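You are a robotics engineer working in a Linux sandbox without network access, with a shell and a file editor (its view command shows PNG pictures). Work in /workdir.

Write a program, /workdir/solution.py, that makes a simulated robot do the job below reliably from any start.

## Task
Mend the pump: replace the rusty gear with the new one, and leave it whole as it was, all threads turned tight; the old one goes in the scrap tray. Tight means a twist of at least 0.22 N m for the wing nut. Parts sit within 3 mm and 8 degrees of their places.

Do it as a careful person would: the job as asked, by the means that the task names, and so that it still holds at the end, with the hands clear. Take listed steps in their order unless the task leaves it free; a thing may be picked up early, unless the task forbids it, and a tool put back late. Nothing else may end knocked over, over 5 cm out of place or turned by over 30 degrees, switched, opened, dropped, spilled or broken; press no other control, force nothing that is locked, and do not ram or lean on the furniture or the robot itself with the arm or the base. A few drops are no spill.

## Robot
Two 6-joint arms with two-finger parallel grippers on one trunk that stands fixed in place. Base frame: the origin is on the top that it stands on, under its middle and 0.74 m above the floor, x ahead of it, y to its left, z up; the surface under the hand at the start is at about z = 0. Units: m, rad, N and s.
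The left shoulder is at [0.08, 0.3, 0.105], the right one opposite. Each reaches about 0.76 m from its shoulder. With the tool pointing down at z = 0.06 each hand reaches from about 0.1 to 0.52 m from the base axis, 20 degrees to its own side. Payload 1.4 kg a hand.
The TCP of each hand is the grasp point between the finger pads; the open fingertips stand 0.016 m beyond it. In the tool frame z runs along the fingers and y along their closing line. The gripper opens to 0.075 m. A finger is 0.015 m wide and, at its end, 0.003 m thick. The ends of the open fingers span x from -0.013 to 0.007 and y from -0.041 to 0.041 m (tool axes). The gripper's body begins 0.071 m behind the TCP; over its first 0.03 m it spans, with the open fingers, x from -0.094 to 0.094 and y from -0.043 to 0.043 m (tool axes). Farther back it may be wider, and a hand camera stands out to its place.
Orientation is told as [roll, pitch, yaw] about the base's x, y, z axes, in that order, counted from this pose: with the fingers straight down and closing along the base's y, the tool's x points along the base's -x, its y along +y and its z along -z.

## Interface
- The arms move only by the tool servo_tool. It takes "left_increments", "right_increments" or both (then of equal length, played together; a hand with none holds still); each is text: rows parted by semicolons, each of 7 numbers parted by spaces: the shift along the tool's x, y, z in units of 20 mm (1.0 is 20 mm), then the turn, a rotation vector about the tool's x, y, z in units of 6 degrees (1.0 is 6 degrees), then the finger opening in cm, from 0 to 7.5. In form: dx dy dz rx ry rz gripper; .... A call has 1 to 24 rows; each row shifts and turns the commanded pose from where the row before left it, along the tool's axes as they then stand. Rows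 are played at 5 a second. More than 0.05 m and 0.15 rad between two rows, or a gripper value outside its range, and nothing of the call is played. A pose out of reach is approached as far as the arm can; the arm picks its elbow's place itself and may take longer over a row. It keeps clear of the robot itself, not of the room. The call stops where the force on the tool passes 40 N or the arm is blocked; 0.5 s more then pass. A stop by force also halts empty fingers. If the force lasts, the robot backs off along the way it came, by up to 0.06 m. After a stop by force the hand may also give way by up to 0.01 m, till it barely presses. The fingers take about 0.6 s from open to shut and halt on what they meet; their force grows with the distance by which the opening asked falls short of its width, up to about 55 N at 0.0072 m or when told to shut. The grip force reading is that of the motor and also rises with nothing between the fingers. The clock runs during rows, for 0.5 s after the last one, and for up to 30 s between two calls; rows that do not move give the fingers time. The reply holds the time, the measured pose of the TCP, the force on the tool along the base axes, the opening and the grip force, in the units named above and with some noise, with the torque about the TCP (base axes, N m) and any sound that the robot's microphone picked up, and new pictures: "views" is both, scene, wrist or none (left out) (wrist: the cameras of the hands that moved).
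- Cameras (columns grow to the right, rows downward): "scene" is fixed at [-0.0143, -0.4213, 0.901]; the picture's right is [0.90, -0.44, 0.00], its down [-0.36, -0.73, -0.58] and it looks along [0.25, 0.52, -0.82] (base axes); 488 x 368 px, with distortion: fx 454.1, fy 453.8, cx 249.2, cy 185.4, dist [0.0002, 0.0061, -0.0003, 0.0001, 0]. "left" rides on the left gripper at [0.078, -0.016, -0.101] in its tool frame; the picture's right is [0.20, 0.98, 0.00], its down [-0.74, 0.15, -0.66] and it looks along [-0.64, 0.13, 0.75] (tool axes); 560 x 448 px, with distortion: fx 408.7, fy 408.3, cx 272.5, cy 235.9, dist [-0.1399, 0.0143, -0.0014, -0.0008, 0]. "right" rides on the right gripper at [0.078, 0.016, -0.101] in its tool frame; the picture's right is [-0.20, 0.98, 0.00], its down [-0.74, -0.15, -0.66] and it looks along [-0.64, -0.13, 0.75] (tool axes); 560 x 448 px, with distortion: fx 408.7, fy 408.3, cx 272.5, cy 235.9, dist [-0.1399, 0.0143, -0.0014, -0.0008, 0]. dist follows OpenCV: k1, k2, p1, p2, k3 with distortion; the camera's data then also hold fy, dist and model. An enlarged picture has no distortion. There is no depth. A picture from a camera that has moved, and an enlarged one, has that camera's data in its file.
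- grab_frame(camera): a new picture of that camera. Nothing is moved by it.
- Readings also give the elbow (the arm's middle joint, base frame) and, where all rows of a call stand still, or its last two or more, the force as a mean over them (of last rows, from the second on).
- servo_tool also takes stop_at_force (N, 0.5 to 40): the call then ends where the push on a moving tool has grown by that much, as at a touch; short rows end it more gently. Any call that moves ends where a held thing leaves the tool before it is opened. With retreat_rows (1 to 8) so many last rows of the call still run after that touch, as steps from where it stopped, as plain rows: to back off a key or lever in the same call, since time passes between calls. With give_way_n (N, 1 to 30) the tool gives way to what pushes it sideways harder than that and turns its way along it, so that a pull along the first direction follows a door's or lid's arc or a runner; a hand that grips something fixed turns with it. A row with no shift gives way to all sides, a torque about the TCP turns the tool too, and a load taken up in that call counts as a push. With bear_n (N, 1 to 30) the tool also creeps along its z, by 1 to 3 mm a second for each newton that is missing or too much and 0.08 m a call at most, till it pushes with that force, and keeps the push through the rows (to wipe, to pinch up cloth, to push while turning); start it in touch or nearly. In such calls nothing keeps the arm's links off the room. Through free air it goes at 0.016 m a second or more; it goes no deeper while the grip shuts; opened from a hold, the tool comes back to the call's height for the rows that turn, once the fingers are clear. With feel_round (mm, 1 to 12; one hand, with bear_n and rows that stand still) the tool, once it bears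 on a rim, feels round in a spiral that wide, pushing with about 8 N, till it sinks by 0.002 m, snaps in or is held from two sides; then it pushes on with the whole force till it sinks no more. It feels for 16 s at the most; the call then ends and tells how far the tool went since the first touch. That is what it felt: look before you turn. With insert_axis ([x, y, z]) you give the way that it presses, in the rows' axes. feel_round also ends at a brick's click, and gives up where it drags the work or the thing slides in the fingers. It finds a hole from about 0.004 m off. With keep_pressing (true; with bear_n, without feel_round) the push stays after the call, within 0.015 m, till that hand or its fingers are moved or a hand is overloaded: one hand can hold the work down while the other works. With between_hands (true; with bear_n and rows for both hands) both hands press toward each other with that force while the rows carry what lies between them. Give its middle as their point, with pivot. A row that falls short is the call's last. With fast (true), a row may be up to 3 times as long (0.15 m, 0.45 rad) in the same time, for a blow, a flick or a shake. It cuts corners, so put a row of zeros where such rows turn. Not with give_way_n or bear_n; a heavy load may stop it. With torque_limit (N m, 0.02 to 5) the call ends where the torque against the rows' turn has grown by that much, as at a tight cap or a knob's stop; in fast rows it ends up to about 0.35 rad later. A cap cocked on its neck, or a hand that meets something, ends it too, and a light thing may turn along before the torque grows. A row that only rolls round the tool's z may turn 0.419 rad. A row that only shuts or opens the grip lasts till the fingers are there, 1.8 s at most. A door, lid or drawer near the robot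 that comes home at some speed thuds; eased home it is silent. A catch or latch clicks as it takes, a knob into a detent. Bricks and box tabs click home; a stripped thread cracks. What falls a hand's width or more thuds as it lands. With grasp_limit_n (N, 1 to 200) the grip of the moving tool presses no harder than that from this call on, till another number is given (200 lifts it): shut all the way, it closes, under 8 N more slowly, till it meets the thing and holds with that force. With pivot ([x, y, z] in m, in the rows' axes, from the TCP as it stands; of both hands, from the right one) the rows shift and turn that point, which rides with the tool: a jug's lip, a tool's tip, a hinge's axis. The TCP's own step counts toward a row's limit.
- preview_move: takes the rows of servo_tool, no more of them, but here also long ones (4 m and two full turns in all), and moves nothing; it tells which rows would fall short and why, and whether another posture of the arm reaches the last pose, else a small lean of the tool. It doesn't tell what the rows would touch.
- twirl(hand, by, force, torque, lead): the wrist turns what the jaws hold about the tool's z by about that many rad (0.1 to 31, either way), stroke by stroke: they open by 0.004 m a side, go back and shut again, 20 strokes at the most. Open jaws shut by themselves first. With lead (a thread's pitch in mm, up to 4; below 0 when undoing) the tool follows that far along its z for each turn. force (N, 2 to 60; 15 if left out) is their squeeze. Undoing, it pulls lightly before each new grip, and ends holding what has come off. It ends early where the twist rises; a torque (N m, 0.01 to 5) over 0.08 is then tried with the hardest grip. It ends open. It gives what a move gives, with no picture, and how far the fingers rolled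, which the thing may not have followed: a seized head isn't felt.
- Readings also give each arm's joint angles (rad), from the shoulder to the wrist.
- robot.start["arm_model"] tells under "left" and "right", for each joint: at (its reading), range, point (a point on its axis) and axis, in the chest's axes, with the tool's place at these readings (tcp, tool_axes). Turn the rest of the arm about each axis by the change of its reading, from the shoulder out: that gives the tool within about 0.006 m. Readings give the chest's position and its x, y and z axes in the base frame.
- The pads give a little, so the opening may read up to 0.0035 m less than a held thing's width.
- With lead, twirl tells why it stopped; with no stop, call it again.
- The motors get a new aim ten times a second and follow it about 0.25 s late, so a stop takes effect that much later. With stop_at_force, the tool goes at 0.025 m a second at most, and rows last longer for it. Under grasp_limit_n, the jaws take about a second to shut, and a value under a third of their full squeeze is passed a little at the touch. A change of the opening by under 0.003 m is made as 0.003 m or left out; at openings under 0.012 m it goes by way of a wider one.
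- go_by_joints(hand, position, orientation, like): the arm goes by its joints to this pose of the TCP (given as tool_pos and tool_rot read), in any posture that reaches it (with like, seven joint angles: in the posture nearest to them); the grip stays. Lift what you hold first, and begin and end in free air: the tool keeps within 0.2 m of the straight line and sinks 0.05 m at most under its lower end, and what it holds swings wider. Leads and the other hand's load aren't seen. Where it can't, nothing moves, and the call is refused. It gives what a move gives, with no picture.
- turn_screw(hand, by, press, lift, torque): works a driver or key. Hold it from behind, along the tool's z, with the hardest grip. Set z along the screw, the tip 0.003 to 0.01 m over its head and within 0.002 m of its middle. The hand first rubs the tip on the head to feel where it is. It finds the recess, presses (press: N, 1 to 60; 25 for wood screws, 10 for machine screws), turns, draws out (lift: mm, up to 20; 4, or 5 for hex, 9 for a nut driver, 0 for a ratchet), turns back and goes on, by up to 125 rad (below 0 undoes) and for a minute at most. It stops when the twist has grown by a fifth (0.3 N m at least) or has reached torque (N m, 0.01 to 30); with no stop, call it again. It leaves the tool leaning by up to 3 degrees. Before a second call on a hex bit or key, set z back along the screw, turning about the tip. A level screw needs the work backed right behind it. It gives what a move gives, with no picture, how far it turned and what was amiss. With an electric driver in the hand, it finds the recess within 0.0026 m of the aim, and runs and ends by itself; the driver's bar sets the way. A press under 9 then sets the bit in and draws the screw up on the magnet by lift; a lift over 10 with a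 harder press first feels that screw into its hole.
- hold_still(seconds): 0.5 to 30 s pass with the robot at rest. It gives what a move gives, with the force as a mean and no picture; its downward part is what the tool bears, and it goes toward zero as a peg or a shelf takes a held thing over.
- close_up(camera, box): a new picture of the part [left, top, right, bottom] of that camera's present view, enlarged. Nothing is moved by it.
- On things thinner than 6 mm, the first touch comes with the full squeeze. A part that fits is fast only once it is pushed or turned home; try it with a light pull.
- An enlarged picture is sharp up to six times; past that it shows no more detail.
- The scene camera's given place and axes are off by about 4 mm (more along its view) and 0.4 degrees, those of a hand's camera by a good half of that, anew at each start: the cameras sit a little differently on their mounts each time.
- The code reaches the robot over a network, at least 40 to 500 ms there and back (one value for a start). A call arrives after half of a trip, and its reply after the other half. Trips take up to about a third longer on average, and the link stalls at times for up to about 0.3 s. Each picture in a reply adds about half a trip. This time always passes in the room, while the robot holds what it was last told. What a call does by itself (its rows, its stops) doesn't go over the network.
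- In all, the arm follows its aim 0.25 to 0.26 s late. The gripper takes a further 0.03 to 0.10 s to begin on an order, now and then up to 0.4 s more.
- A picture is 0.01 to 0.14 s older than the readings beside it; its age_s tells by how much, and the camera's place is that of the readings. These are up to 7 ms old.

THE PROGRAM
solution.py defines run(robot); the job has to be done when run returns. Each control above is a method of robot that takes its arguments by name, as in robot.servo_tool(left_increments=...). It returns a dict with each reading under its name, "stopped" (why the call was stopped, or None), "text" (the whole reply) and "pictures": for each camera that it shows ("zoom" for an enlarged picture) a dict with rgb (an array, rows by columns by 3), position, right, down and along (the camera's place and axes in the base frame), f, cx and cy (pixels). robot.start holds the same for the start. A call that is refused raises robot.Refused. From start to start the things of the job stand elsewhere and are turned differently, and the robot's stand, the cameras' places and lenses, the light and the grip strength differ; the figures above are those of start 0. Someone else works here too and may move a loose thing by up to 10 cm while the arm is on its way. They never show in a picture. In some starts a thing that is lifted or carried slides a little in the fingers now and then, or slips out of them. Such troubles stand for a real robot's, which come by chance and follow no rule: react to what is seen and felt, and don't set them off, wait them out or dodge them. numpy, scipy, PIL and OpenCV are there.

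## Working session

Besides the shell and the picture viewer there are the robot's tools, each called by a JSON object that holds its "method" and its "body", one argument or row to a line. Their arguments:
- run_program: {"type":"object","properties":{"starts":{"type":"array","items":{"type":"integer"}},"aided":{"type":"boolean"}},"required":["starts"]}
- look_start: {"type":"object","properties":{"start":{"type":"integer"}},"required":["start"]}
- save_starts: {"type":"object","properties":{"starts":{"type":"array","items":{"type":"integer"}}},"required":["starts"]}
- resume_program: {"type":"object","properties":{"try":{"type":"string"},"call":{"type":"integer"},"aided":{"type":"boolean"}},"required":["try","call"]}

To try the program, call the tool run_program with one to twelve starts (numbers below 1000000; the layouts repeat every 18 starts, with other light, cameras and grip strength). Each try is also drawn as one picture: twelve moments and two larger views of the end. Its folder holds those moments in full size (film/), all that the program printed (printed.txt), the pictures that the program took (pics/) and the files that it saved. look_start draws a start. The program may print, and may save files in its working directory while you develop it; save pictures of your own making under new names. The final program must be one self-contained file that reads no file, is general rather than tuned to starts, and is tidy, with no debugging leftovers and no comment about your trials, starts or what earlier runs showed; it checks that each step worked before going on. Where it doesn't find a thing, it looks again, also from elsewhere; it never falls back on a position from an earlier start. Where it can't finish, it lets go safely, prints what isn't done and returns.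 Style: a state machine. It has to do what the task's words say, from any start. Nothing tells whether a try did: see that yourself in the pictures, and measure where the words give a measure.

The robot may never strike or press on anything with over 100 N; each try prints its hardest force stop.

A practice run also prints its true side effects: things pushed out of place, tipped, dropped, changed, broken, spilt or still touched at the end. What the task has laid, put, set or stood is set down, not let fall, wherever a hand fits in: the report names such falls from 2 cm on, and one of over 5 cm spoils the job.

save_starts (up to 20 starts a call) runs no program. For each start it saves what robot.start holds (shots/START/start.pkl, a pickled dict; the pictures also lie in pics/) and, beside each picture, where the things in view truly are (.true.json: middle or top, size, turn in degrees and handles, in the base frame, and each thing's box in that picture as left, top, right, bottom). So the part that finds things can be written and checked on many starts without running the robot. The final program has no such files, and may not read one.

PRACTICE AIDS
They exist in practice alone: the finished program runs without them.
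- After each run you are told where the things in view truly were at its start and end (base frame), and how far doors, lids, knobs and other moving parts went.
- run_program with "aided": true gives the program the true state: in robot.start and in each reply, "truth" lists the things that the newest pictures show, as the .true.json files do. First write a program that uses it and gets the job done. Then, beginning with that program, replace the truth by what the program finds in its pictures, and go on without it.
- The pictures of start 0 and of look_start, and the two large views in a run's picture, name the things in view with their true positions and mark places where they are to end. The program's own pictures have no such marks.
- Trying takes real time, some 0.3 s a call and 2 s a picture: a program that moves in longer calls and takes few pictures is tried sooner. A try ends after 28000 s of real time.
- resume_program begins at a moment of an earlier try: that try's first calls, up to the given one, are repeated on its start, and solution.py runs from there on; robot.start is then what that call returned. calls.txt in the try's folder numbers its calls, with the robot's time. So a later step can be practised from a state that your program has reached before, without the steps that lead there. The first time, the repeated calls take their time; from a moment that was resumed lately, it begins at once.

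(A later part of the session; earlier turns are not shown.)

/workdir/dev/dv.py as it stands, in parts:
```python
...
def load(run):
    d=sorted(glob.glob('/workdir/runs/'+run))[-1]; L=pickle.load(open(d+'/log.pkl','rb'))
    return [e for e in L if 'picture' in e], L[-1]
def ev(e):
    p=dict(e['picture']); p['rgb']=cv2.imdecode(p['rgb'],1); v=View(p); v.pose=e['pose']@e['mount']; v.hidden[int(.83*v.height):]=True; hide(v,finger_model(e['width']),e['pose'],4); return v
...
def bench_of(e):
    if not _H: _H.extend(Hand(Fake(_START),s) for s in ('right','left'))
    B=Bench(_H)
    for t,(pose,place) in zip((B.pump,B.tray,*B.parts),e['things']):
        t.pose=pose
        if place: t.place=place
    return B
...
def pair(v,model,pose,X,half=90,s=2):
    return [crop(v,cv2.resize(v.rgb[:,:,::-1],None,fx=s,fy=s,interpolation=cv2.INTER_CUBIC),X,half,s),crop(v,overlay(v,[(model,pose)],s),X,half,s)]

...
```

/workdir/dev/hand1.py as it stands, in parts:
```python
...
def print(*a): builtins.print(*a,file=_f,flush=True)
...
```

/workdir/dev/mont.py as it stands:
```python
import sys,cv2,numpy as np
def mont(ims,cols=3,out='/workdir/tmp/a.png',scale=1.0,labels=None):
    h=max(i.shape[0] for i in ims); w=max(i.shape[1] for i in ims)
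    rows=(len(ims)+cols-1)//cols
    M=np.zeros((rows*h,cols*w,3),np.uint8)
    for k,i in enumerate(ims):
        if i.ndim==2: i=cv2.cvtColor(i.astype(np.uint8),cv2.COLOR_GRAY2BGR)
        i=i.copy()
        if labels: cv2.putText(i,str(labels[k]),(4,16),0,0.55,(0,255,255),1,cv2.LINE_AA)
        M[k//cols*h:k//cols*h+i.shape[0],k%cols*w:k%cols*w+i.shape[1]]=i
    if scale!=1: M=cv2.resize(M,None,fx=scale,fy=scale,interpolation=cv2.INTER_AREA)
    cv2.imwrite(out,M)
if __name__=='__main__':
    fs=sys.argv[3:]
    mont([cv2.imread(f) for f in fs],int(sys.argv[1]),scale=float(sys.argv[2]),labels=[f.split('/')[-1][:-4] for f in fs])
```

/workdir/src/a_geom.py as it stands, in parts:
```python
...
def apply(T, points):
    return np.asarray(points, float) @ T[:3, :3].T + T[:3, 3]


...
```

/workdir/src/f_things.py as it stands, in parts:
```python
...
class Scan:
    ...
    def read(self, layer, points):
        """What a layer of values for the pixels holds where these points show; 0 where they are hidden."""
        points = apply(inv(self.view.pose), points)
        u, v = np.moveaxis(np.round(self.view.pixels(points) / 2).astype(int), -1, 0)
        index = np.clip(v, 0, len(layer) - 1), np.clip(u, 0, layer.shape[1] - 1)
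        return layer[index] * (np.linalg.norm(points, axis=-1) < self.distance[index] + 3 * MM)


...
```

View /workdir/runs/024_start216/film.png

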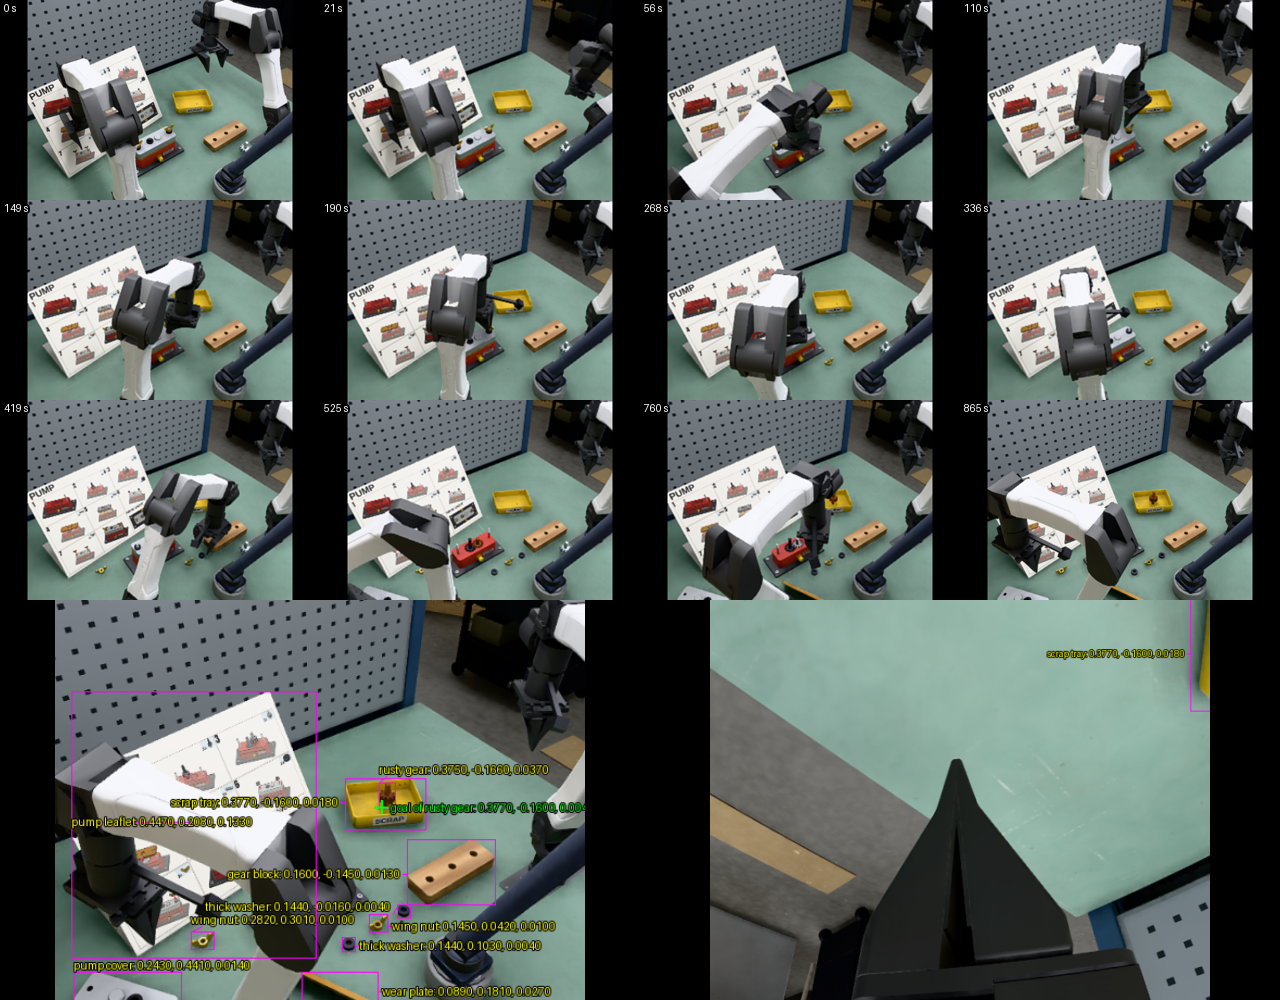

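```bash
cd /workdir; grep -n "WEIGH" runs/024_start216/log.txt | head -3; n=$(grep -n "WEIGH" runs/024_start216/log.txt | head -1 | cut -d: -f1); sed -n "$((n-25)),$((n+60))p" runs/024_start216/log.txt | cut -c1-190
```

```text
363:WEIGH wear plate pump  it slipped out of the fingers
377:WEIGH wear plate   no hand can move it
387:WEIGH wear plate   no hand can move it
 #221 l t635 n1 [236.2 104.6 105.1] y-86.1 t8.8 lag[-0.3 0.0 -0.5] F[-0.7 1.3 -2.8] Tz0.00 w11.2/5  
 #222 l t639 n13 [237.1 103.8 77.2] y-86.0 t9.3 lag[0.5 -0.8 -1.1] F[-0.1 -0.6 0.9] Tz0.03 w11.2/5 {'stop': 6.0} @13 force
 #223 l t640 n2 [237.0 103.9 77.3] y-86.0 t9.6 lag[0.4 -0.7 -1.1] F[0.4 -0.4 1.7] Tz-0.01 w11.2/5 {'stop': 10.0} @2 force
RELEASE new gear pump 
 #224 l t641 n2 [237.1 104.7 77.2] y-85.8 t9.3 lag[0.5 0.1 -1.2] F[-0.3 -0.3 0.4] Tz0.01 w22.1/22  
 #225 l t643 n5 [236.9 104.9 107.9] y-85.9 t9.1 lag[0.4 0.3 -3.2] F[1.2 -0.7 -1.6] Tz0.00 w22.1/22  
    sight True 0.48/602 [-0.5 -0.3 -0.2 -0.0 -0.1 0.0]
    onpump new gear 0.59/150 [-0.2 0.1 0.1 -0.1 0.0 19.1]
CHOOSE new gear pump 
APPROACH wear plate pump 
 #227 l t653 n34 [140.9 485.7 101.1] y29.6 t0.5 lag[1.3 -3.4 -1.1] F[-0.4 -2.4 0.4] Tz0.03 w75.1/75  
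    spot wear plate 0.62/433 [-0.3 1.2 0.0 -0.0 0.0 0.1]
 #228 l t655 n4 [159.0 500.4 48.1] y29.3 t0.3 lag[-0.7 -1.1 0.3] F[-1.1 0.6 0.6] Tz-0.05 w75.1/75  
    spot wear plate 0.62/356 [0.6 -1.0 0.0 0.0 -0.0 -0.1]
TAKE wear plate pump 
 #229 l t658 n13 [160.0 500.7 16.9] y29.4 t0.3 lag[-0.3 0.2 -0.9] F[1.1 0.6 0.2] Tz-0.01 w75.1/75 {'stop': 8.0} 
    spot wear plate 0.61/377 [0.3 0.2 0.0 0.0 -0.0 -0.1]
 #231 l t660 n1 [160.8 499.9 16.3] y29.3 t0.3 lag[0.2 -0.8 -1.5] F[0.8 1.8 -0.2] Tz0.02 w75.1/75  
 #232 l t661 n1 [160.7 501.0 18.4] y28.7 t0.2 lag[0.2 0.3 0.6] F[0.6 -0.8 0.9] Tz0.03 w75.1/75  
 #233 l t663 n2 [160.3 501.2 18.4] y28.6 t0.2 lag[-0.2 0.5 0.6] F[1.3 -0.6 0.4] Tz0.02 w56.0/49  
LIFT wear plate pump 
 #234 l t666 n9 [161.9 503.6 49.1] y28.3 t0.7 lag[1.3 2.9 1.7] F[1.1 1.8 -7.2] Tz0.00 w56.0/49  
    inhand 0.56/335 0.56/335 [0.2 0.0 -0.3 -0.1 0.4 -0.2] 
CARRY wear plate pump 
 #236 l t676 n36 [176.7 133.7 155.0] y-91.2 t1.0 lag[-0.2 1.2 5.3] F[1.0 0.6 1.4] Tz-0.02 w49.0/49  @10 the held thing left the tool heard: thud
WEIGH wear plate pump  it slipped out of the fingers
RECOVER wear plate pump 
 #237 l t678 n2 [176.5 133.7 155.2] y-91.2 t1.1 lag[-0.4 1.1 1.5] F[0.3 0.1 0.3] Tz0.00 w74.9/75  
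 #238 l t679 n4 [176.6 133.4 179.6] y-91.5 t5.0 lag[0.2 0.2 0.9] F[2.0 -1.4 1.8] Tz0.01 w74.9/75  
CHOOSE wear plate pump 
SEARCH wear plate pump 
 #239 l t682 n9 [143.0 182.1 174.3] y-55.9 t8.6 lag[-0.2 0.7 1.7] F[0.4 -0.4 1.2] Tz-0.02 w0.0/0  
    sight True 0.58/700 [-0.7 -0.3 0.5 -0.1 0.1 -0.2]
 #240 l t686 n10 [131.4 151.5 177.6] y4.7 t8.7 lag[0.1 0.6 1.6] F[0.1 -0.5 -1.5] Tz0.00 w0.0/0  
    sight True 0.60/700 [0.2 0.1 0.3 -0.1 -0.1 0.0]
 #241 l t691 n19 [176.0 182.3 176.7] y-115.3 t8.3 lag[-0.1 -0.2 0.8] F[0.6 0.6 -1.3] Tz0.01 w0.0/0  
    sight True 0.54/700 [-0.4 -0.6 -0.9 0.0 -0.2 -0.0]
    seek wear plate [87.5 176.0 28.9] y-152.0 t66.2 T114 9.2s
CHOOSE wear plate pump 
WEIGH wear plate   no hand can move it
RECOVER wear plate  
CHOOSE wear plate  
SEARCH wear plate  
 #243 l t712 n31 [72.2 99.7 181.6] y21.2 t8.6 lag[-0.1 2.2 0.9] F[1.1 -0.7 0.8] Tz-0.04 w0.0/0  
    sight True 0.60/684 [0.0 0.1 0.5 0.0 -0.1 0.0]
 #245 l t723 n40 [134.5 109.7 181.1] y-177.4 t7.5 lag[-1.1 1.1 1.2] F[0.1 1.6 -1.3] Tz0.00 w0.0/0  
    sight False 0.00/0 [0.0 0.0 0.0 0.0 0.0 0.0]
    seek wear plate [82.6 182.4 23.8] y27.2 t66.9 T67 2.1s
CHOOSE wear plate  
WEIGH wear plate   no hand can move it
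RECOVER wear plate  
CHOOSE wear plate  
WEIGH wear plate   no hand can move it
RECOVER wear plate  
CHOOSE wear plate  
SEARCH wear plate  
 #247 l t738 n31 [65.0 105.2 181.7] y19.6 t8.6 lag[-0.1 1.3 1.6] F[-0.5 -1.2 1.4] Tz0.01 w0.0/0  
    sight True 0.61/647 [-0.5 -0.2 0.4 -0.0 -0.0 -0.1]
 #249 l t746 n32 [127.4 116.8 180.8] y-178.9 t8.4 lag[-0.8 0.7 1.1] F[1.1 -0.9 -0.6] Tz0.04 w0.0/0  
    sight False 0.00/7 [0.0 0.0 0.0 0.0 0.0 0.0]
    seek wear plate [87.0 176.8 28.0] y-152.4 t67.1 T113 2.5s
CHOOSE wear plate  
WEIGH wear plate   no hand can move it
RECOVER wear plate  
CHOOSE wear plate  
WEIGH wear plate   no hand can move it
RECOVER wear plate  
CHOOSE wear plate  
SEARCH wear plate  
 #251 l t764 n40 [71.1 95.7 182.0] y21.2 t7.6 lag[-0.4 0.3 1.8] F[-0.1 0.8 -0.6] Tz0.00 w0.0/0  
    sight True 0.60/679 [0.1 0.2 0.2 0.0 -0.1 0.0]
 #253 l t776 n41 [132.6 109.0 181.7] y-177.8 t7.7 lag[-2.3 -0.1 1.7] F[0.2 1.8 -2.2] Tz0.01 w0.0/0  
    sight False 0.00/0 [0.0 0.0 0.0 0.0 0.0 0.0]
    seek wear plate [82.9 182.2 24.3] y27.3 t66.8 T67 10.6s
CHOOSE wear plate  
WEIGH wear plate   no hand can move it
RECOVER wear plate  
CHOOSE wear plate  
WEIGH wear plate   no hand can move it
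RECOVER wear plate  
CHOOSE wear plate  
SEARCH wear plate  
 #255 l t799 n31 [65.3 103.8 181.6] y19.8 t8.7 lag[-0.3 0.1 1.5] F[-0.5 1.5 -1.0] Tz-0.02 w0.0/0  
    sight True 0.61/647 [-0.2 -0.1 0.3 0.0 -0.0 -0.1]
 #257 l t809 n33 [127.7 116.5 181.4] y-178.9 t8.6 lag[-0.8 0.5 1.6] F[-0.6 -0.4 0.2] Tz0.00 w0.0/0  
    sight False 0.00/5 [0.0 0.0 0.0 0.0 0.0 0.0]
```

```bash
cd /workdir; export OMP_NUM_THREADS=1; cat > tmp/v9.py <<'EOF'
exec(open('/workdir/dev/dv.py').read())
E,_=load('024_start216')
es=[e for e in E if 236<=e['call']<=246]
print([(e['call'],e['state']) for e in es])
ims=[ev(e).rgb[:,:,::-1] for e in es[:6]]
while len(ims)<6: ims.append(ims[-1]*0)
cv2.imwrite('tmp/a.png',np.vstack([np.hstack(ims[:3]),np.hstack(ims[3:6])]))
EOF
python3 tmp/v9.py; ls runs/024_start216; grep -c . runs/024_start216/log.txt; grep -n -A12 "WEIGH" runs/024_start212/log.txt | cut -c1-170 | head -120
```

```text
[(239, 'search'), (240, 'search'), (241, 'search'), (243, 'search'), (245, 'search')]
calls.txt
film
film.png
job236.pkl.gz
job241.pkl.gz
job245.pkl.gz
job249.pkl.gz
job253.pkl.gz
job257.pkl.gz
job261.pkl.gz
log.pkl
log.txt
pics
printed.txt
solution.py
448
316:WEIGH new gear pump  the new gear is not where it was
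317-RECOVER new gear pump 
318- #204 l t607 n2 [295.0 -74.8 92.0] y-43.4 t15.2 lag[-0.7 0.5 -1.6] F[2.2 -2.9 1.1] Tz-0.02 w21.9/22  
319- #205 l t609 n4 [297.4 -76.1 118.9] y-43.4 t16.1 lag[1.8 -0.8 0.3] F[-1.8 4.1 -2.1] Tz-0.01 w21.9/22  
320-CHOOSE new gear pump 
321-SEARCH new gear pump 
322- #206 l t612 n8 [267.9 -25.0 169.2] y-57.5 t10.1 lag[2.6 0.8 -2.3] F[0.9 -1.5 0.1] Tz0.00 w0.0/0  
323-    sight True 0.56/197 [-1.3 0.1 -0.8 0.2 0.3 -0.1]
324- #207 l t615 n10 [252.6 -56.5 174.6] y2.4 t10.1 lag[2.2 0.3 -0.9] F[-0.8 0.6 -1.4] Tz-0.01 w0.0/0  
325-    sight True 0.58/700 [-1.3 -0.6 -0.1 -0.0 0.1 -0.1]
326- #208 l t620 n19 [301.4 -22.8 174.3] y-117.5 t10.0 lag[0.7 2.1 -1.0] F[-0.1 -0.7 0.0] Tz0.01 w0.0/0  
327-    sight True 0.60/197 [0.2 0.3 -0.7 0.3 -0.1 0.1]
328-    seek new gear [343.2 -74.7 0.0] y-0.9 t0.0 T0 16.6s
--
375:WEIGH new gear pump  it does not go down to its seat
376-RECOVER new gear pump 
377- #243 l t740 n14 [290.6 48.9 129.9] y-87.5 t2.8 lag[-1.5 -2.4 -11.4] F[-1.9 2.3 -2.5] Tz-0.02 w11.1/5 {'stop': 10.0} 
378-CARRY new gear table 
379- #245 l t748 n32 [279.6 383.5 94.8] y20.2 t2.5 lag[-1.5 3.2 4.9] F[0.6 -0.3 -0.5] Tz0.01 w11.1/5  
380-SET_DOWN new gear table 
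381-    inhand 0.18/142 0.19/135 [0.0 0.0 0.0 0.0 0.0 0.0] 
382- #246 l t750 n1 [280.1 380.5 90.0] y19.9 t2.7 lag[-1.1 0.2 0.3] F[0.3 0.0 0.4] Tz-0.01 w11.1/5  
383- #247 l t754 n15 [280.2 379.2 57.8] y19.6 t2.7 lag[-1.0 -1.0 -4.9] F[-1.9 0.0 0.8] Tz0.01 w11.1/5 {'stop': 4.0} @15 force
384- #248 l t755 n4 [280.3 379.2 57.7] y19.5 t2.6 lag[-0.9 -1.0 -4.9] F[-0.1 -0.6 1.4] Tz0.01 w11.1/5 {'stop': 8.0} @3 force
385-RELEASE new gear table 
386- #249 l t757 n2 [280.2 379.7 57.7] y19.7 t2.9 lag[-1.0 -0.5 -4.9] F[-1.6 -0.9 2.3] Tz0.03 w22.2/22  
387- #250 l t758 n5 [282.4 379.3 90.0] y19.6 t2.7 lag[1.2 -1.0 -6.8] F[0.7 -0.5 -1.9] Tz-0.02 w22.2/22  
--
389:WEIGH new gear table  the new gear is not where it was
390-RECOVER new gear table 
391- #251 l t760 n2 [282.6 379.3 90.1] y19.6 t2.7 lag[1.4 -1.0 -6.7] F[0.7 0.5 -0.5] Tz0.00 w22.2/22  
392- #252 l t762 n4 [281.2 378.9 114.0] y19.6 t2.7 lag[-0.0 -1.4 -7.8] F[0.6 -0.2 -1.0] Tz-0.01 w22.2/22  
393-CHOOSE new gear table 
394-SEARCH new gear table 
395- #253 l t765 n7 [238.4 362.9 171.2] y19.6 t2.4 lag[0.6 -1.2 -6.7] F[0.3 -0.2 -0.9] Tz0.01 w0.0/0  
396-    sight False 0.00/0 [0.0 0.0 0.0 0.0 0.0 0.0]
397- #254 l t768 n10 [265.7 340.1 173.0] y79.5 t2.8 lag[0.5 -1.7 -6.1] F[0.5 1.4 0.8] Tz-0.02 w0.0/0  
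398-    sight False 0.00/0 [0.0 0.0 0.0 0.0 0.0 0.0]
399- #255 l t773 n19 [243.7 396.0 174.5] y-40.1 t2.9 lag[-0.9 -2.8 -4.6] F[0.7 0.2 2.7] Tz0.01 w0.0/0  
400-    sight True 0.62/413 [1.4 -0.7 1.2 -0.8 -0.4 0.1]
401-    seek new gear [338.1 403.4 17.0] y-69.0 t90.0 T90 2.3s
```

View /workdir/tmp/a.png

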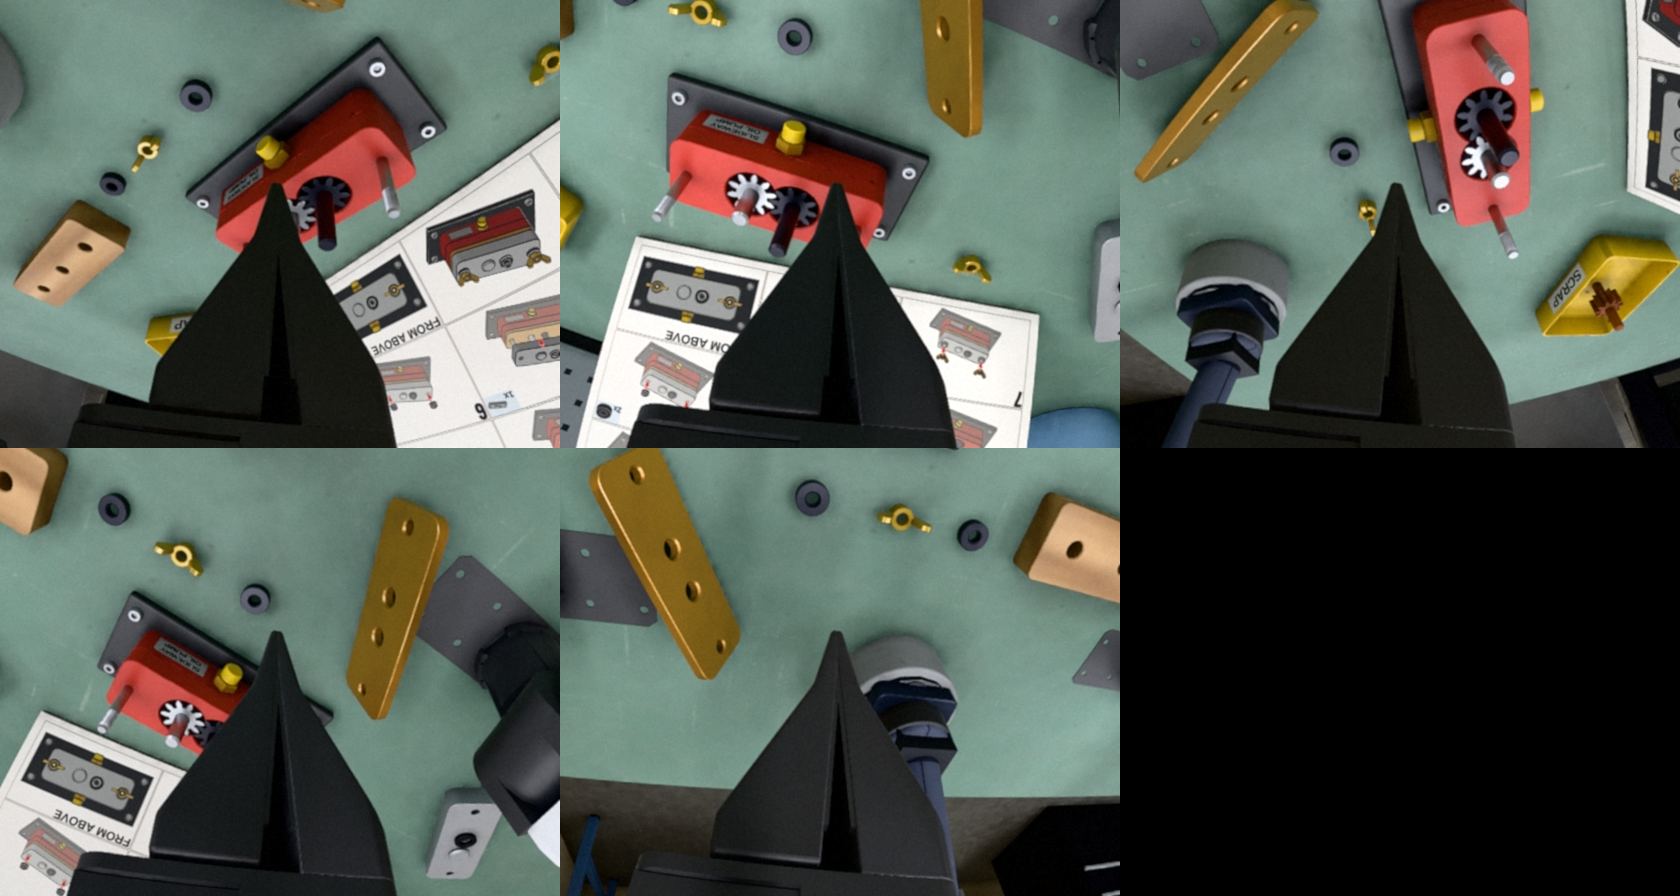

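```bash
cd /workdir; ls dev; sed -n 296,318p runs/024_start212/log.txt | cut -c1-170; echo ...; sed -n 328,378p runs/024_start212/log.txt | cut -c1-170
```

```text
base0.py
dbg.py
dv.py
e1.py
e2.py
e3.py
e4.py
e5.py
e6.py
e7.py
e8.py
e9.py
ed.py
hand0.py
hand1.py
kin0.py
lab1.py
lab2.py
lab3.py
lg.py
mk.sh
mont.py
sh.sh
vis0.py
    spot scrap tray 0.54/105 [-14.8 -1.9 -3.0 -0.3 -0.1 2.6]
CARRY rusty gear tray 
 #194 r t579 n2 [338.0 -209.2 110.2] y18.3 t15.1 lag[-0.2 0.2 0.4] F[2.2 0.8 0.1] Tz0.03 w10.8/5  
    spot scrap tray 0.59/117 [0.2 1.0 -3.6 -0.9 0.0 -0.5]
SET_DOWN rusty gear tray 
    inhand 0.52/239 0.53/241 [-0.9 -0.3 0.8 0.1 -0.7 -0.1] 
 #195 r t581 n1 [337.5 -209.6 90.9] y18.2 t14.7 lag[-0.3 -0.2 0.5] F[-0.9 -0.5 -1.5] Tz-0.02 w10.8/5  
 #196 r t585 n15 [338.0 -210.2 63.9] y17.8 t14.6 lag[0.3 -0.8 -0.2] F[-2.2 0.8 1.0] Tz0.01 w10.8/5 {'stop': 4.0} @13 force
 #197 r t586 n5 [337.8 -209.8 63.8] y17.6 t14.6 lag[0.1 -0.4 -0.2] F[-2.2 -0.8 0.7] Tz-0.05 w10.8/5 {'stop': 8.0} @3 force
RELEASE rusty gear tray 
 #198 r t588 n2 [338.7 -210.2 63.2] y17.7 t15.1 lag[1.0 -0.8 -0.8] F[-1.9 0.2 -0.7] Tz-0.01 w21.9/22  
 #199 r t589 n4 [339.8 -209.8 93.5] y17.8 t15.1 lag[2.1 -0.4 -0.1] F[-0.8 -0.5 -2.0] Tz0.02 w21.9/22  
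    spot rusty gear 0.50/337 [-0.1 -0.0 0.0 -0.0 -0.0 0.0]
CHOOSE rusty gear tray 
APPROACH new gear pump 
 #200 r t595 n18 [195.7 -382.0 178.2] y-28.5 t6.7 lag[3.7 -0.9 1.3] F[0.3 0.1 -0.8] Tz0.02 w0.0/0  
 #202 l t603 n29 [274.1 -51.1 143.7] y-43.3 t8.3 lag[1.4 -1.2 -0.2] F[-2.1 3.5 -2.7] Tz-0.02 w21.9/22  
    spot new gear 0.42/219 [1.2 -0.0 0.0 -0.0 -0.0 -0.5]
 #203 l t606 n5 [295.3 -74.7 92.4] y-43.3 t15.3 lag[-0.4 0.6 -1.2] F[1.7 -3.7 1.4] Tz-0.03 w21.9/22  
    spot new gear 0.03/216 [8.5 5.9 0.0 0.0 -0.0 -0.8]
WEIGH new gear pump  the new gear is not where it was
RECOVER new gear pump 
 #204 l t607 n2 [295.0 -74.8 92.0] y-43.4 t15.2 lag[-0.7 0.5 -1.6] F[2.2 -2.9 1.1] Tz-0.02 w21.9/22  
...
    seek new gear [343.2 -74.7 0.0] y-0.9 t0.0 T0 16.6s
CHOOSE new gear pump 
APPROACH new gear pump 
 #209 l t641 n7 [336.4 -37.3 144.4] y-91.6 t10.4 lag[3.0 1.2 0.7] F[-2.6 3.4 -2.4] Tz-0.02 w21.9/22  
    spot new gear 0.42/232 [1.2 1.4 0.0 -0.0 -0.0 0.5]
 #210 l t643 n4 [344.0 -67.3 96.3] y-90.6 t11.7 lag[-0.4 3.8 2.4] F[1.8 -1.8 1.3] Tz0.01 w21.9/22  
    spot new gear 0.38/218 [-1.4 -2.0 0.0 -0.0 -0.0 0.5]
TAKE new gear pump 
 #211 l t645 n1 [344.9 -73.4 92.7] y-91.0 t12.1 lag[1.8 -0.3 -1.0] F[-2.8 4.1 -2.1] Tz0.05 w21.9/22  
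 #212 l t646 n1 [343.9 -73.2 92.0] y-91.1 t11.9 lag[0.9 -0.1 -1.8] F[2.7 -1.6 0.8] Tz-0.02 w21.9/22  
 #213 l t647 n1 [342.5 -74.1 92.9] y-90.8 t12.0 lag[-0.5 -1.0 -0.9] F[4.7 -5.4 0.8] Tz-0.03 w21.9/22  
 #214 l t650 n13 [340.9 -73.4 62.4] y-90.7 t11.8 lag[-2.2 -0.4 -1.3] F[0.5 -0.7 0.3] Tz-0.03 w21.9/22 {'stop': 8.0} 
 #215 l t651 n1 [343.8 -73.6 64.4] y-90.7 t12.3 lag[0.8 -0.5 0.6] F[-1.4 0.9 -0.9] Tz0.02 w21.9/22  
    spot new gear 0.27/180 [0.1 -2.0 0.0 0.0 0.0 -1.0]
 #217 l t653 n1 [344.7 -75.5 65.6] y-90.9 t12.5 lag[1.6 -0.5 1.9] F[-2.9 3.4 -2.1] Tz0.03 w21.9/22  
 #218 l t654 n1 [342.3 -75.6 64.2] y-91.2 t12.1 lag[-0.9 -0.6 0.4] F[-0.4 0.6 1.4] Tz-0.01 w21.9/22  
 #219 l t655 n1 [342.6 -75.7 62.9] y-91.1 t12.0 lag[-0.6 -0.7 -0.8] F[-2.9 4.0 0.0] Tz0.00 w21.9/22  
 #220 l t657 n2 [342.2 -74.9 63.0] y-91.1 t11.8 lag[-0.9 0.1 -0.8] F[2.5 -3.0 3.7] Tz0.01 w11.1/5  
LIFT new gear pump 
 #221 l t659 n7 [342.4 -74.4 87.6] y-91.1 t11.4 lag[-0.7 0.6 -0.3] F[-2.7 4.2 -2.3] Tz0.06 w11.1/5  
    inhand 0.19/132 0.28/142 [-12.1 0.2 2.6 0.2 -14.2 3.0] 
CARRY new gear pump 
 #222 l t665 n17 [288.9 58.8 129.1] y-87.0 t3.0 lag[-0.3 0.9 -1.7] F[-1.3 2.2 -2.8] Tz0.00 w11.1/5  
INSERT new gear pump 
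    sight True 0.45/626 [0.7 -0.8 -1.5 -0.1 -0.2 0.3]
    inhand 0.20/149 0.20/149 [0.0 0.0 0.0 0.0 0.0 0.0] 
 #223 l t667 n1 [289.9 57.3 113.2] y-86.8 t1.7 lag[0.8 -0.8 4.8] F[1.9 -5.1 11.9] Tz0.00 w11.1/5  
 #224 l t668 n1 [289.5 56.4 127.4] y-87.0 t2.3 lag[-0.3 -0.8 -2.1] F[-2.5 3.0 -2.8] Tz-0.03 w11.1/5  
    sight True 0.45/621 [0.6 -0.5 -0.5 -0.1 -0.0 0.1]
    inhand 0.18/149 0.23/139 [0.0 0.0 0.0 0.0 0.0 0.0] 
 #226 l t670 n1 [290.3 56.6 113.1] y-86.7 t2.4 lag[1.2 -1.5 4.7] F[1.5 -3.6 10.4] Tz0.01 w11.1/5  
 #227 l t671 n1 [290.1 57.8 112.0] y-86.9 t1.8 lag[1.0 -0.2 3.7] F[0.9 -6.1 20.1] Tz-0.02 w11.1/5  
 #228 l t672 n1 [289.1 58.4 110.4] y-87.0 t2.5 lag[-0.0 0.4 2.1] F[0.7 -5.4 23.0] Tz0.01 w11.1/5  
 #229 l t673 n1 [288.6 58.3 110.0] y-87.0 t2.3 lag[-0.5 0.3 1.8] F[0.8 -6.4 25.5] Tz-0.01 w11.1/5  
 #230 l t675 n13 [289.4 57.8 111.9] y-87.0 t2.0 lag[0.4 -0.3 -9.8] F[-1.7 -0.7 14.1] Tz-0.01 w11.1/5 {'stop': 6.0} @5 force
 #231 l t676 n19 [289.2 57.5 113.1] y-87.3 t2.3 lag[0.2 -0.6 -9.8] F[-1.8 1.4 2.4] Tz0.00 w11.1/5 {'stop': 10.0} @3 force
 #232 l t682 n23 [289.7 56.3 111.8] y-87.6 t2.0 lag[0.8 -1.9 -6.2] F[-2.3 -0.9 12.5] Tz0.01 w11.1/5  
 #233 l t699 n2 [290.2 53.3 111.9] y-87.3 t3.0 lag[-3.5 0.9 -9.5] F[-2.2 1.7 5.2] Tz-0.04 w11.1/5 {'bear': 10, 'feel': 5}  the left tool went since the first touch: [0.00
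 #234 l t700 n19 [290.5 53.8 112.8] y-87.4 t3.2 lag[-3.3 1.5 -9.4] F[-0.3 1.0 -0.8] Tz-0.01 w11.1/5 {'stop': 6.0} @2 force
 #235 l t702 n19 [290.6 53.8 113.1] y-87.4 t3.1 lag[-3.1 1.5 -9.5] F[-2.1 1.4 -1.6] Tz0.00 w11.1/5 {'stop': 10.0} @3 force
 #236 l t707 n23 [290.5 53.6 111.7] y-87.7 t3.0 lag[-3.2 1.3 -6.0] F[-1.8 -0.5 6.5] Tz-0.04 w11.1/5  
 #237 l t724 n2 [289.7 49.9 111.6] y-87.8 t4.1 lag[-3.5 0.9 -9.5] F[2.3 -2.3 9.7] Tz-0.02 w11.1/5 {'bear': 10, 'feel': 5}  the left tool went since the first touch: [0.00
 #238 l t726 n19 [290.1 51.8 112.1] y-87.9 t4.5 lag[-3.1 2.7 -9.2] F[-2.2 3.0 0.0] Tz0.00 w11.1/5 {'stop': 6.0} @3 force
 #239 l t727 n19 [290.2 51.4 112.3] y-87.8 t4.4 lag[-3.0 2.4 -9.3] F[-2.1 3.3 -3.2] Tz-0.01 w11.1/5 {'stop': 10.0} @3 force
 #240 l t733 n23 [288.9 48.9 106.3] y-87.9 t3.7 lag[-4.3 -0.1 -10.3] F[-3.5 3.2 -3.1] Tz-0.03 w11.1/5  
 #241 l t735 n17 [289.8 48.6 96.1] y-87.5 t2.9 lag[-2.4 -2.7 -10.5] F[-1.5 2.3 -2.6] Tz0.00 w11.1/5 {'stop': 6.0} @6 force
 #242 l t736 n13 [289.9 48.5 95.8] y-87.5 t2.9 lag[-2.2 -2.8 -10.6] F[-3.1 2.6 -1.0] Tz-0.01 w11.1/5 {'stop': 10.0} @3 force
WEIGH new gear pump  it does not go down to its seat
RECOVER new gear pump 
 #243 l t740 n14 [290.6 48.9 129.9] y-87.5 t2.8 lag[-1.5 -2.4 -11.4] F[-1.9 2.3 -2.5] Tz-0.02 w11.1/5 {'stop': 10.0} 
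CARRY new gear table 
```

```bash
cd /workdir; export OMP_NUM_THREADS=1; cat > tmp/v9.py <<'EOF'
exec(open('/workdir/dev/dv.py').read())
E,_=load('024_start212')
es=[e for e in E if 210<=e['call']<=226]
print([(e['call'],e['state']) for e in es])
ims=[]
for e in es[:5]:
    v=ev(e); B=bench_of(e); p=[f for n,f in e['fits'] if n=='new gear'][-1]
    ims.append(np.vstack(pair(v,B.new.model,p,apply(p,B.new.middle),90,2)))
cv2.imwrite('tmp/a.png',np.hstack(ims))
EOF
python3 tmp/v9.py; grep -h -A1 "^LIFT new gear" -A3 runs/02[34]*/log.txt | grep inhand; echo; grep -h -A12 "^INSERT new gear" runs/02[34]*/log.txt | grep inhand | cut -c1-90
```

```text
[(210, 'approach'), (216, 'take'), (221, 'lift'), (222, 'insert'), (225, 'insert')]
    inhand 0.44/153 0.45/158 [0.5 0.4 0.3 -1.0 0.1 -0.3] 
    inhand 0.37/136 0.37/138 [-0.5 0.2 -0.4 -0.0 -0.1 0.1] 
    inhand 0.41/146 0.44/154 [0.2 0.1 -0.2 -0.0 -0.0 0.0] 
    inhand 0.21/147 0.24/147 [0.0 0.0 0.0 0.0 0.0 0.0] 
    inhand 0.25/78 0.31/102 [0.0 0.0 0.0 0.0 0.0 0.0] 
    inhand 0.47/140 0.48/137 [-0.6 -0.2 -0.4 -0.0 -0.0 -0.2] 
    inhand 0.47/133 0.47/133 [-0.2 -0.0 -0.2 0.0 -0.0 0.2] 
    inhand 0.36/134 0.41/134 [0.3 -0.0 -0.0 0.0 0.0 0.4] 
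    inhand 0.53/135 0.53/136 [-0.8 -0.0 -0.8 0.0 -0.1 0.1] 
    inhand 0.43/141 0.43/141 [-0.7 -0.0 -0.3 -0.0 -0.2 -0.0] 
    inhand 0.44/139 0.45/138 [-0.6 -0.1 -0.4 0.0 0.0 -0.0] 
    inhand 0.43/147 0.45/154 [-0.1 -0.0 -0.2 0.0 -0.0 -0.1] 
    inhand 0.49/148 0.49/148 [-0.1 0.0 -0.0 -0.0 -0.1 -0.0] 
    inhand 0.46/135 0.46/135 [-0.2 0.1 -0.4 -0.0 -0.1 0.1] 
    inhand 0.43/137 0.44/137 [-0.0 0.0 -0.2 -0.0 -0.0 0.1] 
    inhand 0.41/143 0.45/151 [-0.0 -0.0 -0.1 0.0 -0.0 0.1] 
    inhand 0.42/143 0.42/144 [0.3 -0.0 0.3 0.2 0.0 0.4] 
    inhand 0.19/132 0.28/142 [-12.1 0.2 2.6 0.2 -14.2 3.0] 
    inhand 0.33/46 0.34/49 [0.0 -0.3 0.3 -0.8 0.2 0.3] 
    inhand 0.35/70 0.43/69 [0.5 -0.3 1.1 -1.1 2.0 0.9] 
    inhand 0.37/134 0.38/134 [0.1 -0.2 0.2 -0.0 0.0 -0.3] 
    inhand 0.47/155 0.48/159 [-0.4 0.1 -0.3 -0.0 -0.3 0.1] 
    inhand 0.48/134 0.50/136 [-0.1 0.3 -0.6 -0.1 -0.0 0.2] 
    inhand 0.44/139 0.44/140 [-1.3 -0.0 -0.9 0.0 -0.2 0.0] 
    inhand 0.40/131 0.40/129 [-0.6 0.0 -0.5 -0.0 -0.1 -0.3] 
    inhand 0.22/153 0.22/150 [0.0 0.0 0.0 0.0 0.0 0.0] 
    inhand 0.20/76 0.29/96 [1.4 -0.2 1.0 -0.4 5.9 0.6] 
    inhand 0.46/140 0.50/145 [-0.4 -0.1 -0.2 0.0 -0.1 -0.0] 
    inhand 0.53/133 0.54/137 [-0.4 0.0 -0.7 -0.0 -0.0 -0.1] 
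    inhand 0.46/144 0.48/142 [-1.4 0.0 -0.9 -0.1 -0.2 -0.4] 
    inhand 0.46/137 0.46/137 [-0.3 -0.1 -0.1 0.0 -0.0 0.1] 
    inhand 0.43/130 0.44/131 [-0.3 -0.0 -0.3 0.0 -0.1 -0.4] 

    inhand 0.52/142 0.53/144 [0.1 0.1 -0.2 -0.1 0.0 0.0] 
    inhand 0.64/138 0.64/139 [0.2 -0.0 -0.3 -0.0 0.1 0.1] 
    inhand 0.47/150 0.48/152 [0.1 -0.1 -0.1 0.0 -0.1 0.4] 
    inhand 0.57/150 0.59/154 [0.1 0.1 -0.3 -0.0 -0.1 -0.0] 
    inhand 0.39/141 0.40/143 [-0.1 -0.1 -0.2 0.1 -0.1 0.4] 
    inhand 0.49/110 0.50/111 [-0.0 0.1 -0.2 0.1 -0.1 0.8] 
    inhand 0.45/137 0.45/139 [0.1 -0.0 -0.1 0.0 -0.0 -0.0] 
    inhand 0.56/119 0.56/119 [0.0 0.0 -0.1 0.0 -0.1 0.1] 
    inhand 0.45/137 0.45/142 [0.1 -0.0 -0.1 0.0 -0.1 0.5] 
    inhand 0.55/135 0.59/135 [0.1 0.0 -0.2 0.0 -0.1 0.1] 
    inhand 0.43/139 0.44/141 [0.1 -0.0 -0.3 0.1 -0.0 0.3] 
    inhand 0.55/110 0.56/109 [0.1 -0.0 -0.2 0.0 -0.0 0.0] 
    inhand 0.43/141 0.44/144 [-0.0 -0.0 -0.3 -0.1 -0.0 -0.7] 
    inhand 0.52/128 0.52/128 [0.0 -0.0 -0.2 -0.0 -0.1 0.0] 
    inhand 0.47/145 0.48/143 [0.2 0.0 -0.3 -0.0 0.0 -0.2] 
    inhand 0.65/137 0.65/137 [0.0 -0.0 -0.2 0.0 -0.1 -0.1] 
    inhand 0.62/150 0.63/152 [0.5 0.1 -0.3 -0.1 0.1 -0.0] 
    inhand 0.67/155 0.69/153 [0.3 -0.1 -0.4 -0.0 0.1 0.1] 
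    inhand 0.35/152 0.35/154 [0.0 0.0 -0.0 -0.1 -0.0 -0.1] 
    inhand 0.48/122 0.48/122 [-0.2 0.0 0.1 0.0 -0.1 0.1] 
    inhand 0.50/144 0.52/143 [0.2 0.0 -0.3 -0.0 -0.1 0.2] 
    inhand 0.61/137 0.62/137 [0.1 -0.1 -0.3 0.0 -0.1 0.1] 
    inhand 0.49/141 0.53/139 [0.3 -0.1 -0.2 0.0 -0.0 -0.0] 
    inhand 0.61/142 0.60/145 [0.3 -0.1 -0.4 0.0 -0.0 0.0] 
    inhand 0.53/145 0.54/150 [0.3 -0.1 -0.2 0.1 -0.0 -0.1] 
    inhand 0.58/150 0.60/150 [0.2 -0.1 -0.3 0.1 -0.0 0.2] 
    inhand 0.33/160 0.34/160 [-0.1 0.1 0.1 -0.1 -0.0 -0.2] 
    inhand 0.47/151 0.47/151 [0.0 0.1 -0.0 -0.1 0.0 -0.2] 
    inhand 0.20/149 0.20/149 [0.0 0.0 0.0 0.0 0.0 0.0] 
    inhand 0.18/149 0.23/139 [0.0 0.0 0.0 0.0 0.0 0.0] 
    inhand 0.40/140 0.40/142 [-0.2 -0.1 0.1 0.0 -0.1 0.1] 
    inhand 0.50/120 0.50/121 [-0.0 -0.0 0.1 -0.1 -0.1 -0.3] 
    inhand 0.50/156 0.50/160 [0.2 0.0 -0.4 -0.0 -0.1 -0.1] 
    inhand 0.57/153 0.58/154 [0.1 -0.1 -0.2 0.0 -0.0 0.1] 
    inhand 0.52/136 0.55/138 [0.4 0.2 -0.3 -0.1 -0.0 0.1] 
    inhand 0.61/134 0.64/131 [0.0 -0.0 -0.4 -0.0 -0.1 -0.3] 
    inhand 0.26/143 0.26/148 [0.0 -0.1 -0.2 0.1 -0.1 0.5] 
    inhand 0.41/116 0.41/115 [-0.0 0.0 -0.2 -0.1 -0.1 -0.3] 
    inhand 0.36/140 0.39/139 [0.1 0.1 -0.3 0.0 -0.0 0.3] 
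    inhand 0.48/119 0.50/118 [0.1 -0.0 -0.2 0.0 -0.1 0.0] 
    inhand 0.51/145 0.51/145 [0.1 -0.2 -0.2 0.1 0.0 0.4] 
    inhand 0.63/150 0.64/146 [0.2 -0.1 -0.3 0.0 0.0 -0.0] 
    inhand 0.38/139 0.39/139 [0.2 -0.0 -0.2 0.0 -0.1 0.1] 
    inhand 0.48/109 0.48/111 [0.0 -0.0 -0.3 0.0 -0.0 0.1] 
    inhand 0.30/148 0.31/147 [-0.0 -0.0 -0.2 0.0 -0.0 -0.1] 
    inhand 0.48/116 0.48/117 [0.1 0.1 -0.3 -0.0 -0.0 0.1] 
    inhand 0.47/139 0.47/140 [0.0 -0.1 -0.0 0.0 -0.0 -0.2] 
    inhand 0.60/146 0.61/144 [-0.0 -0.1 -0.1 0.0 -0.1 0.2] 
    inhand 0.51/133 0.52/131 [0.2 -0.2 -0.2 0.1 -0.0 0.1] 
    inhand 0.61/136 0.61/135 [0.2 -0.1 -0.3 0.0 -0.0 0.1] 
```

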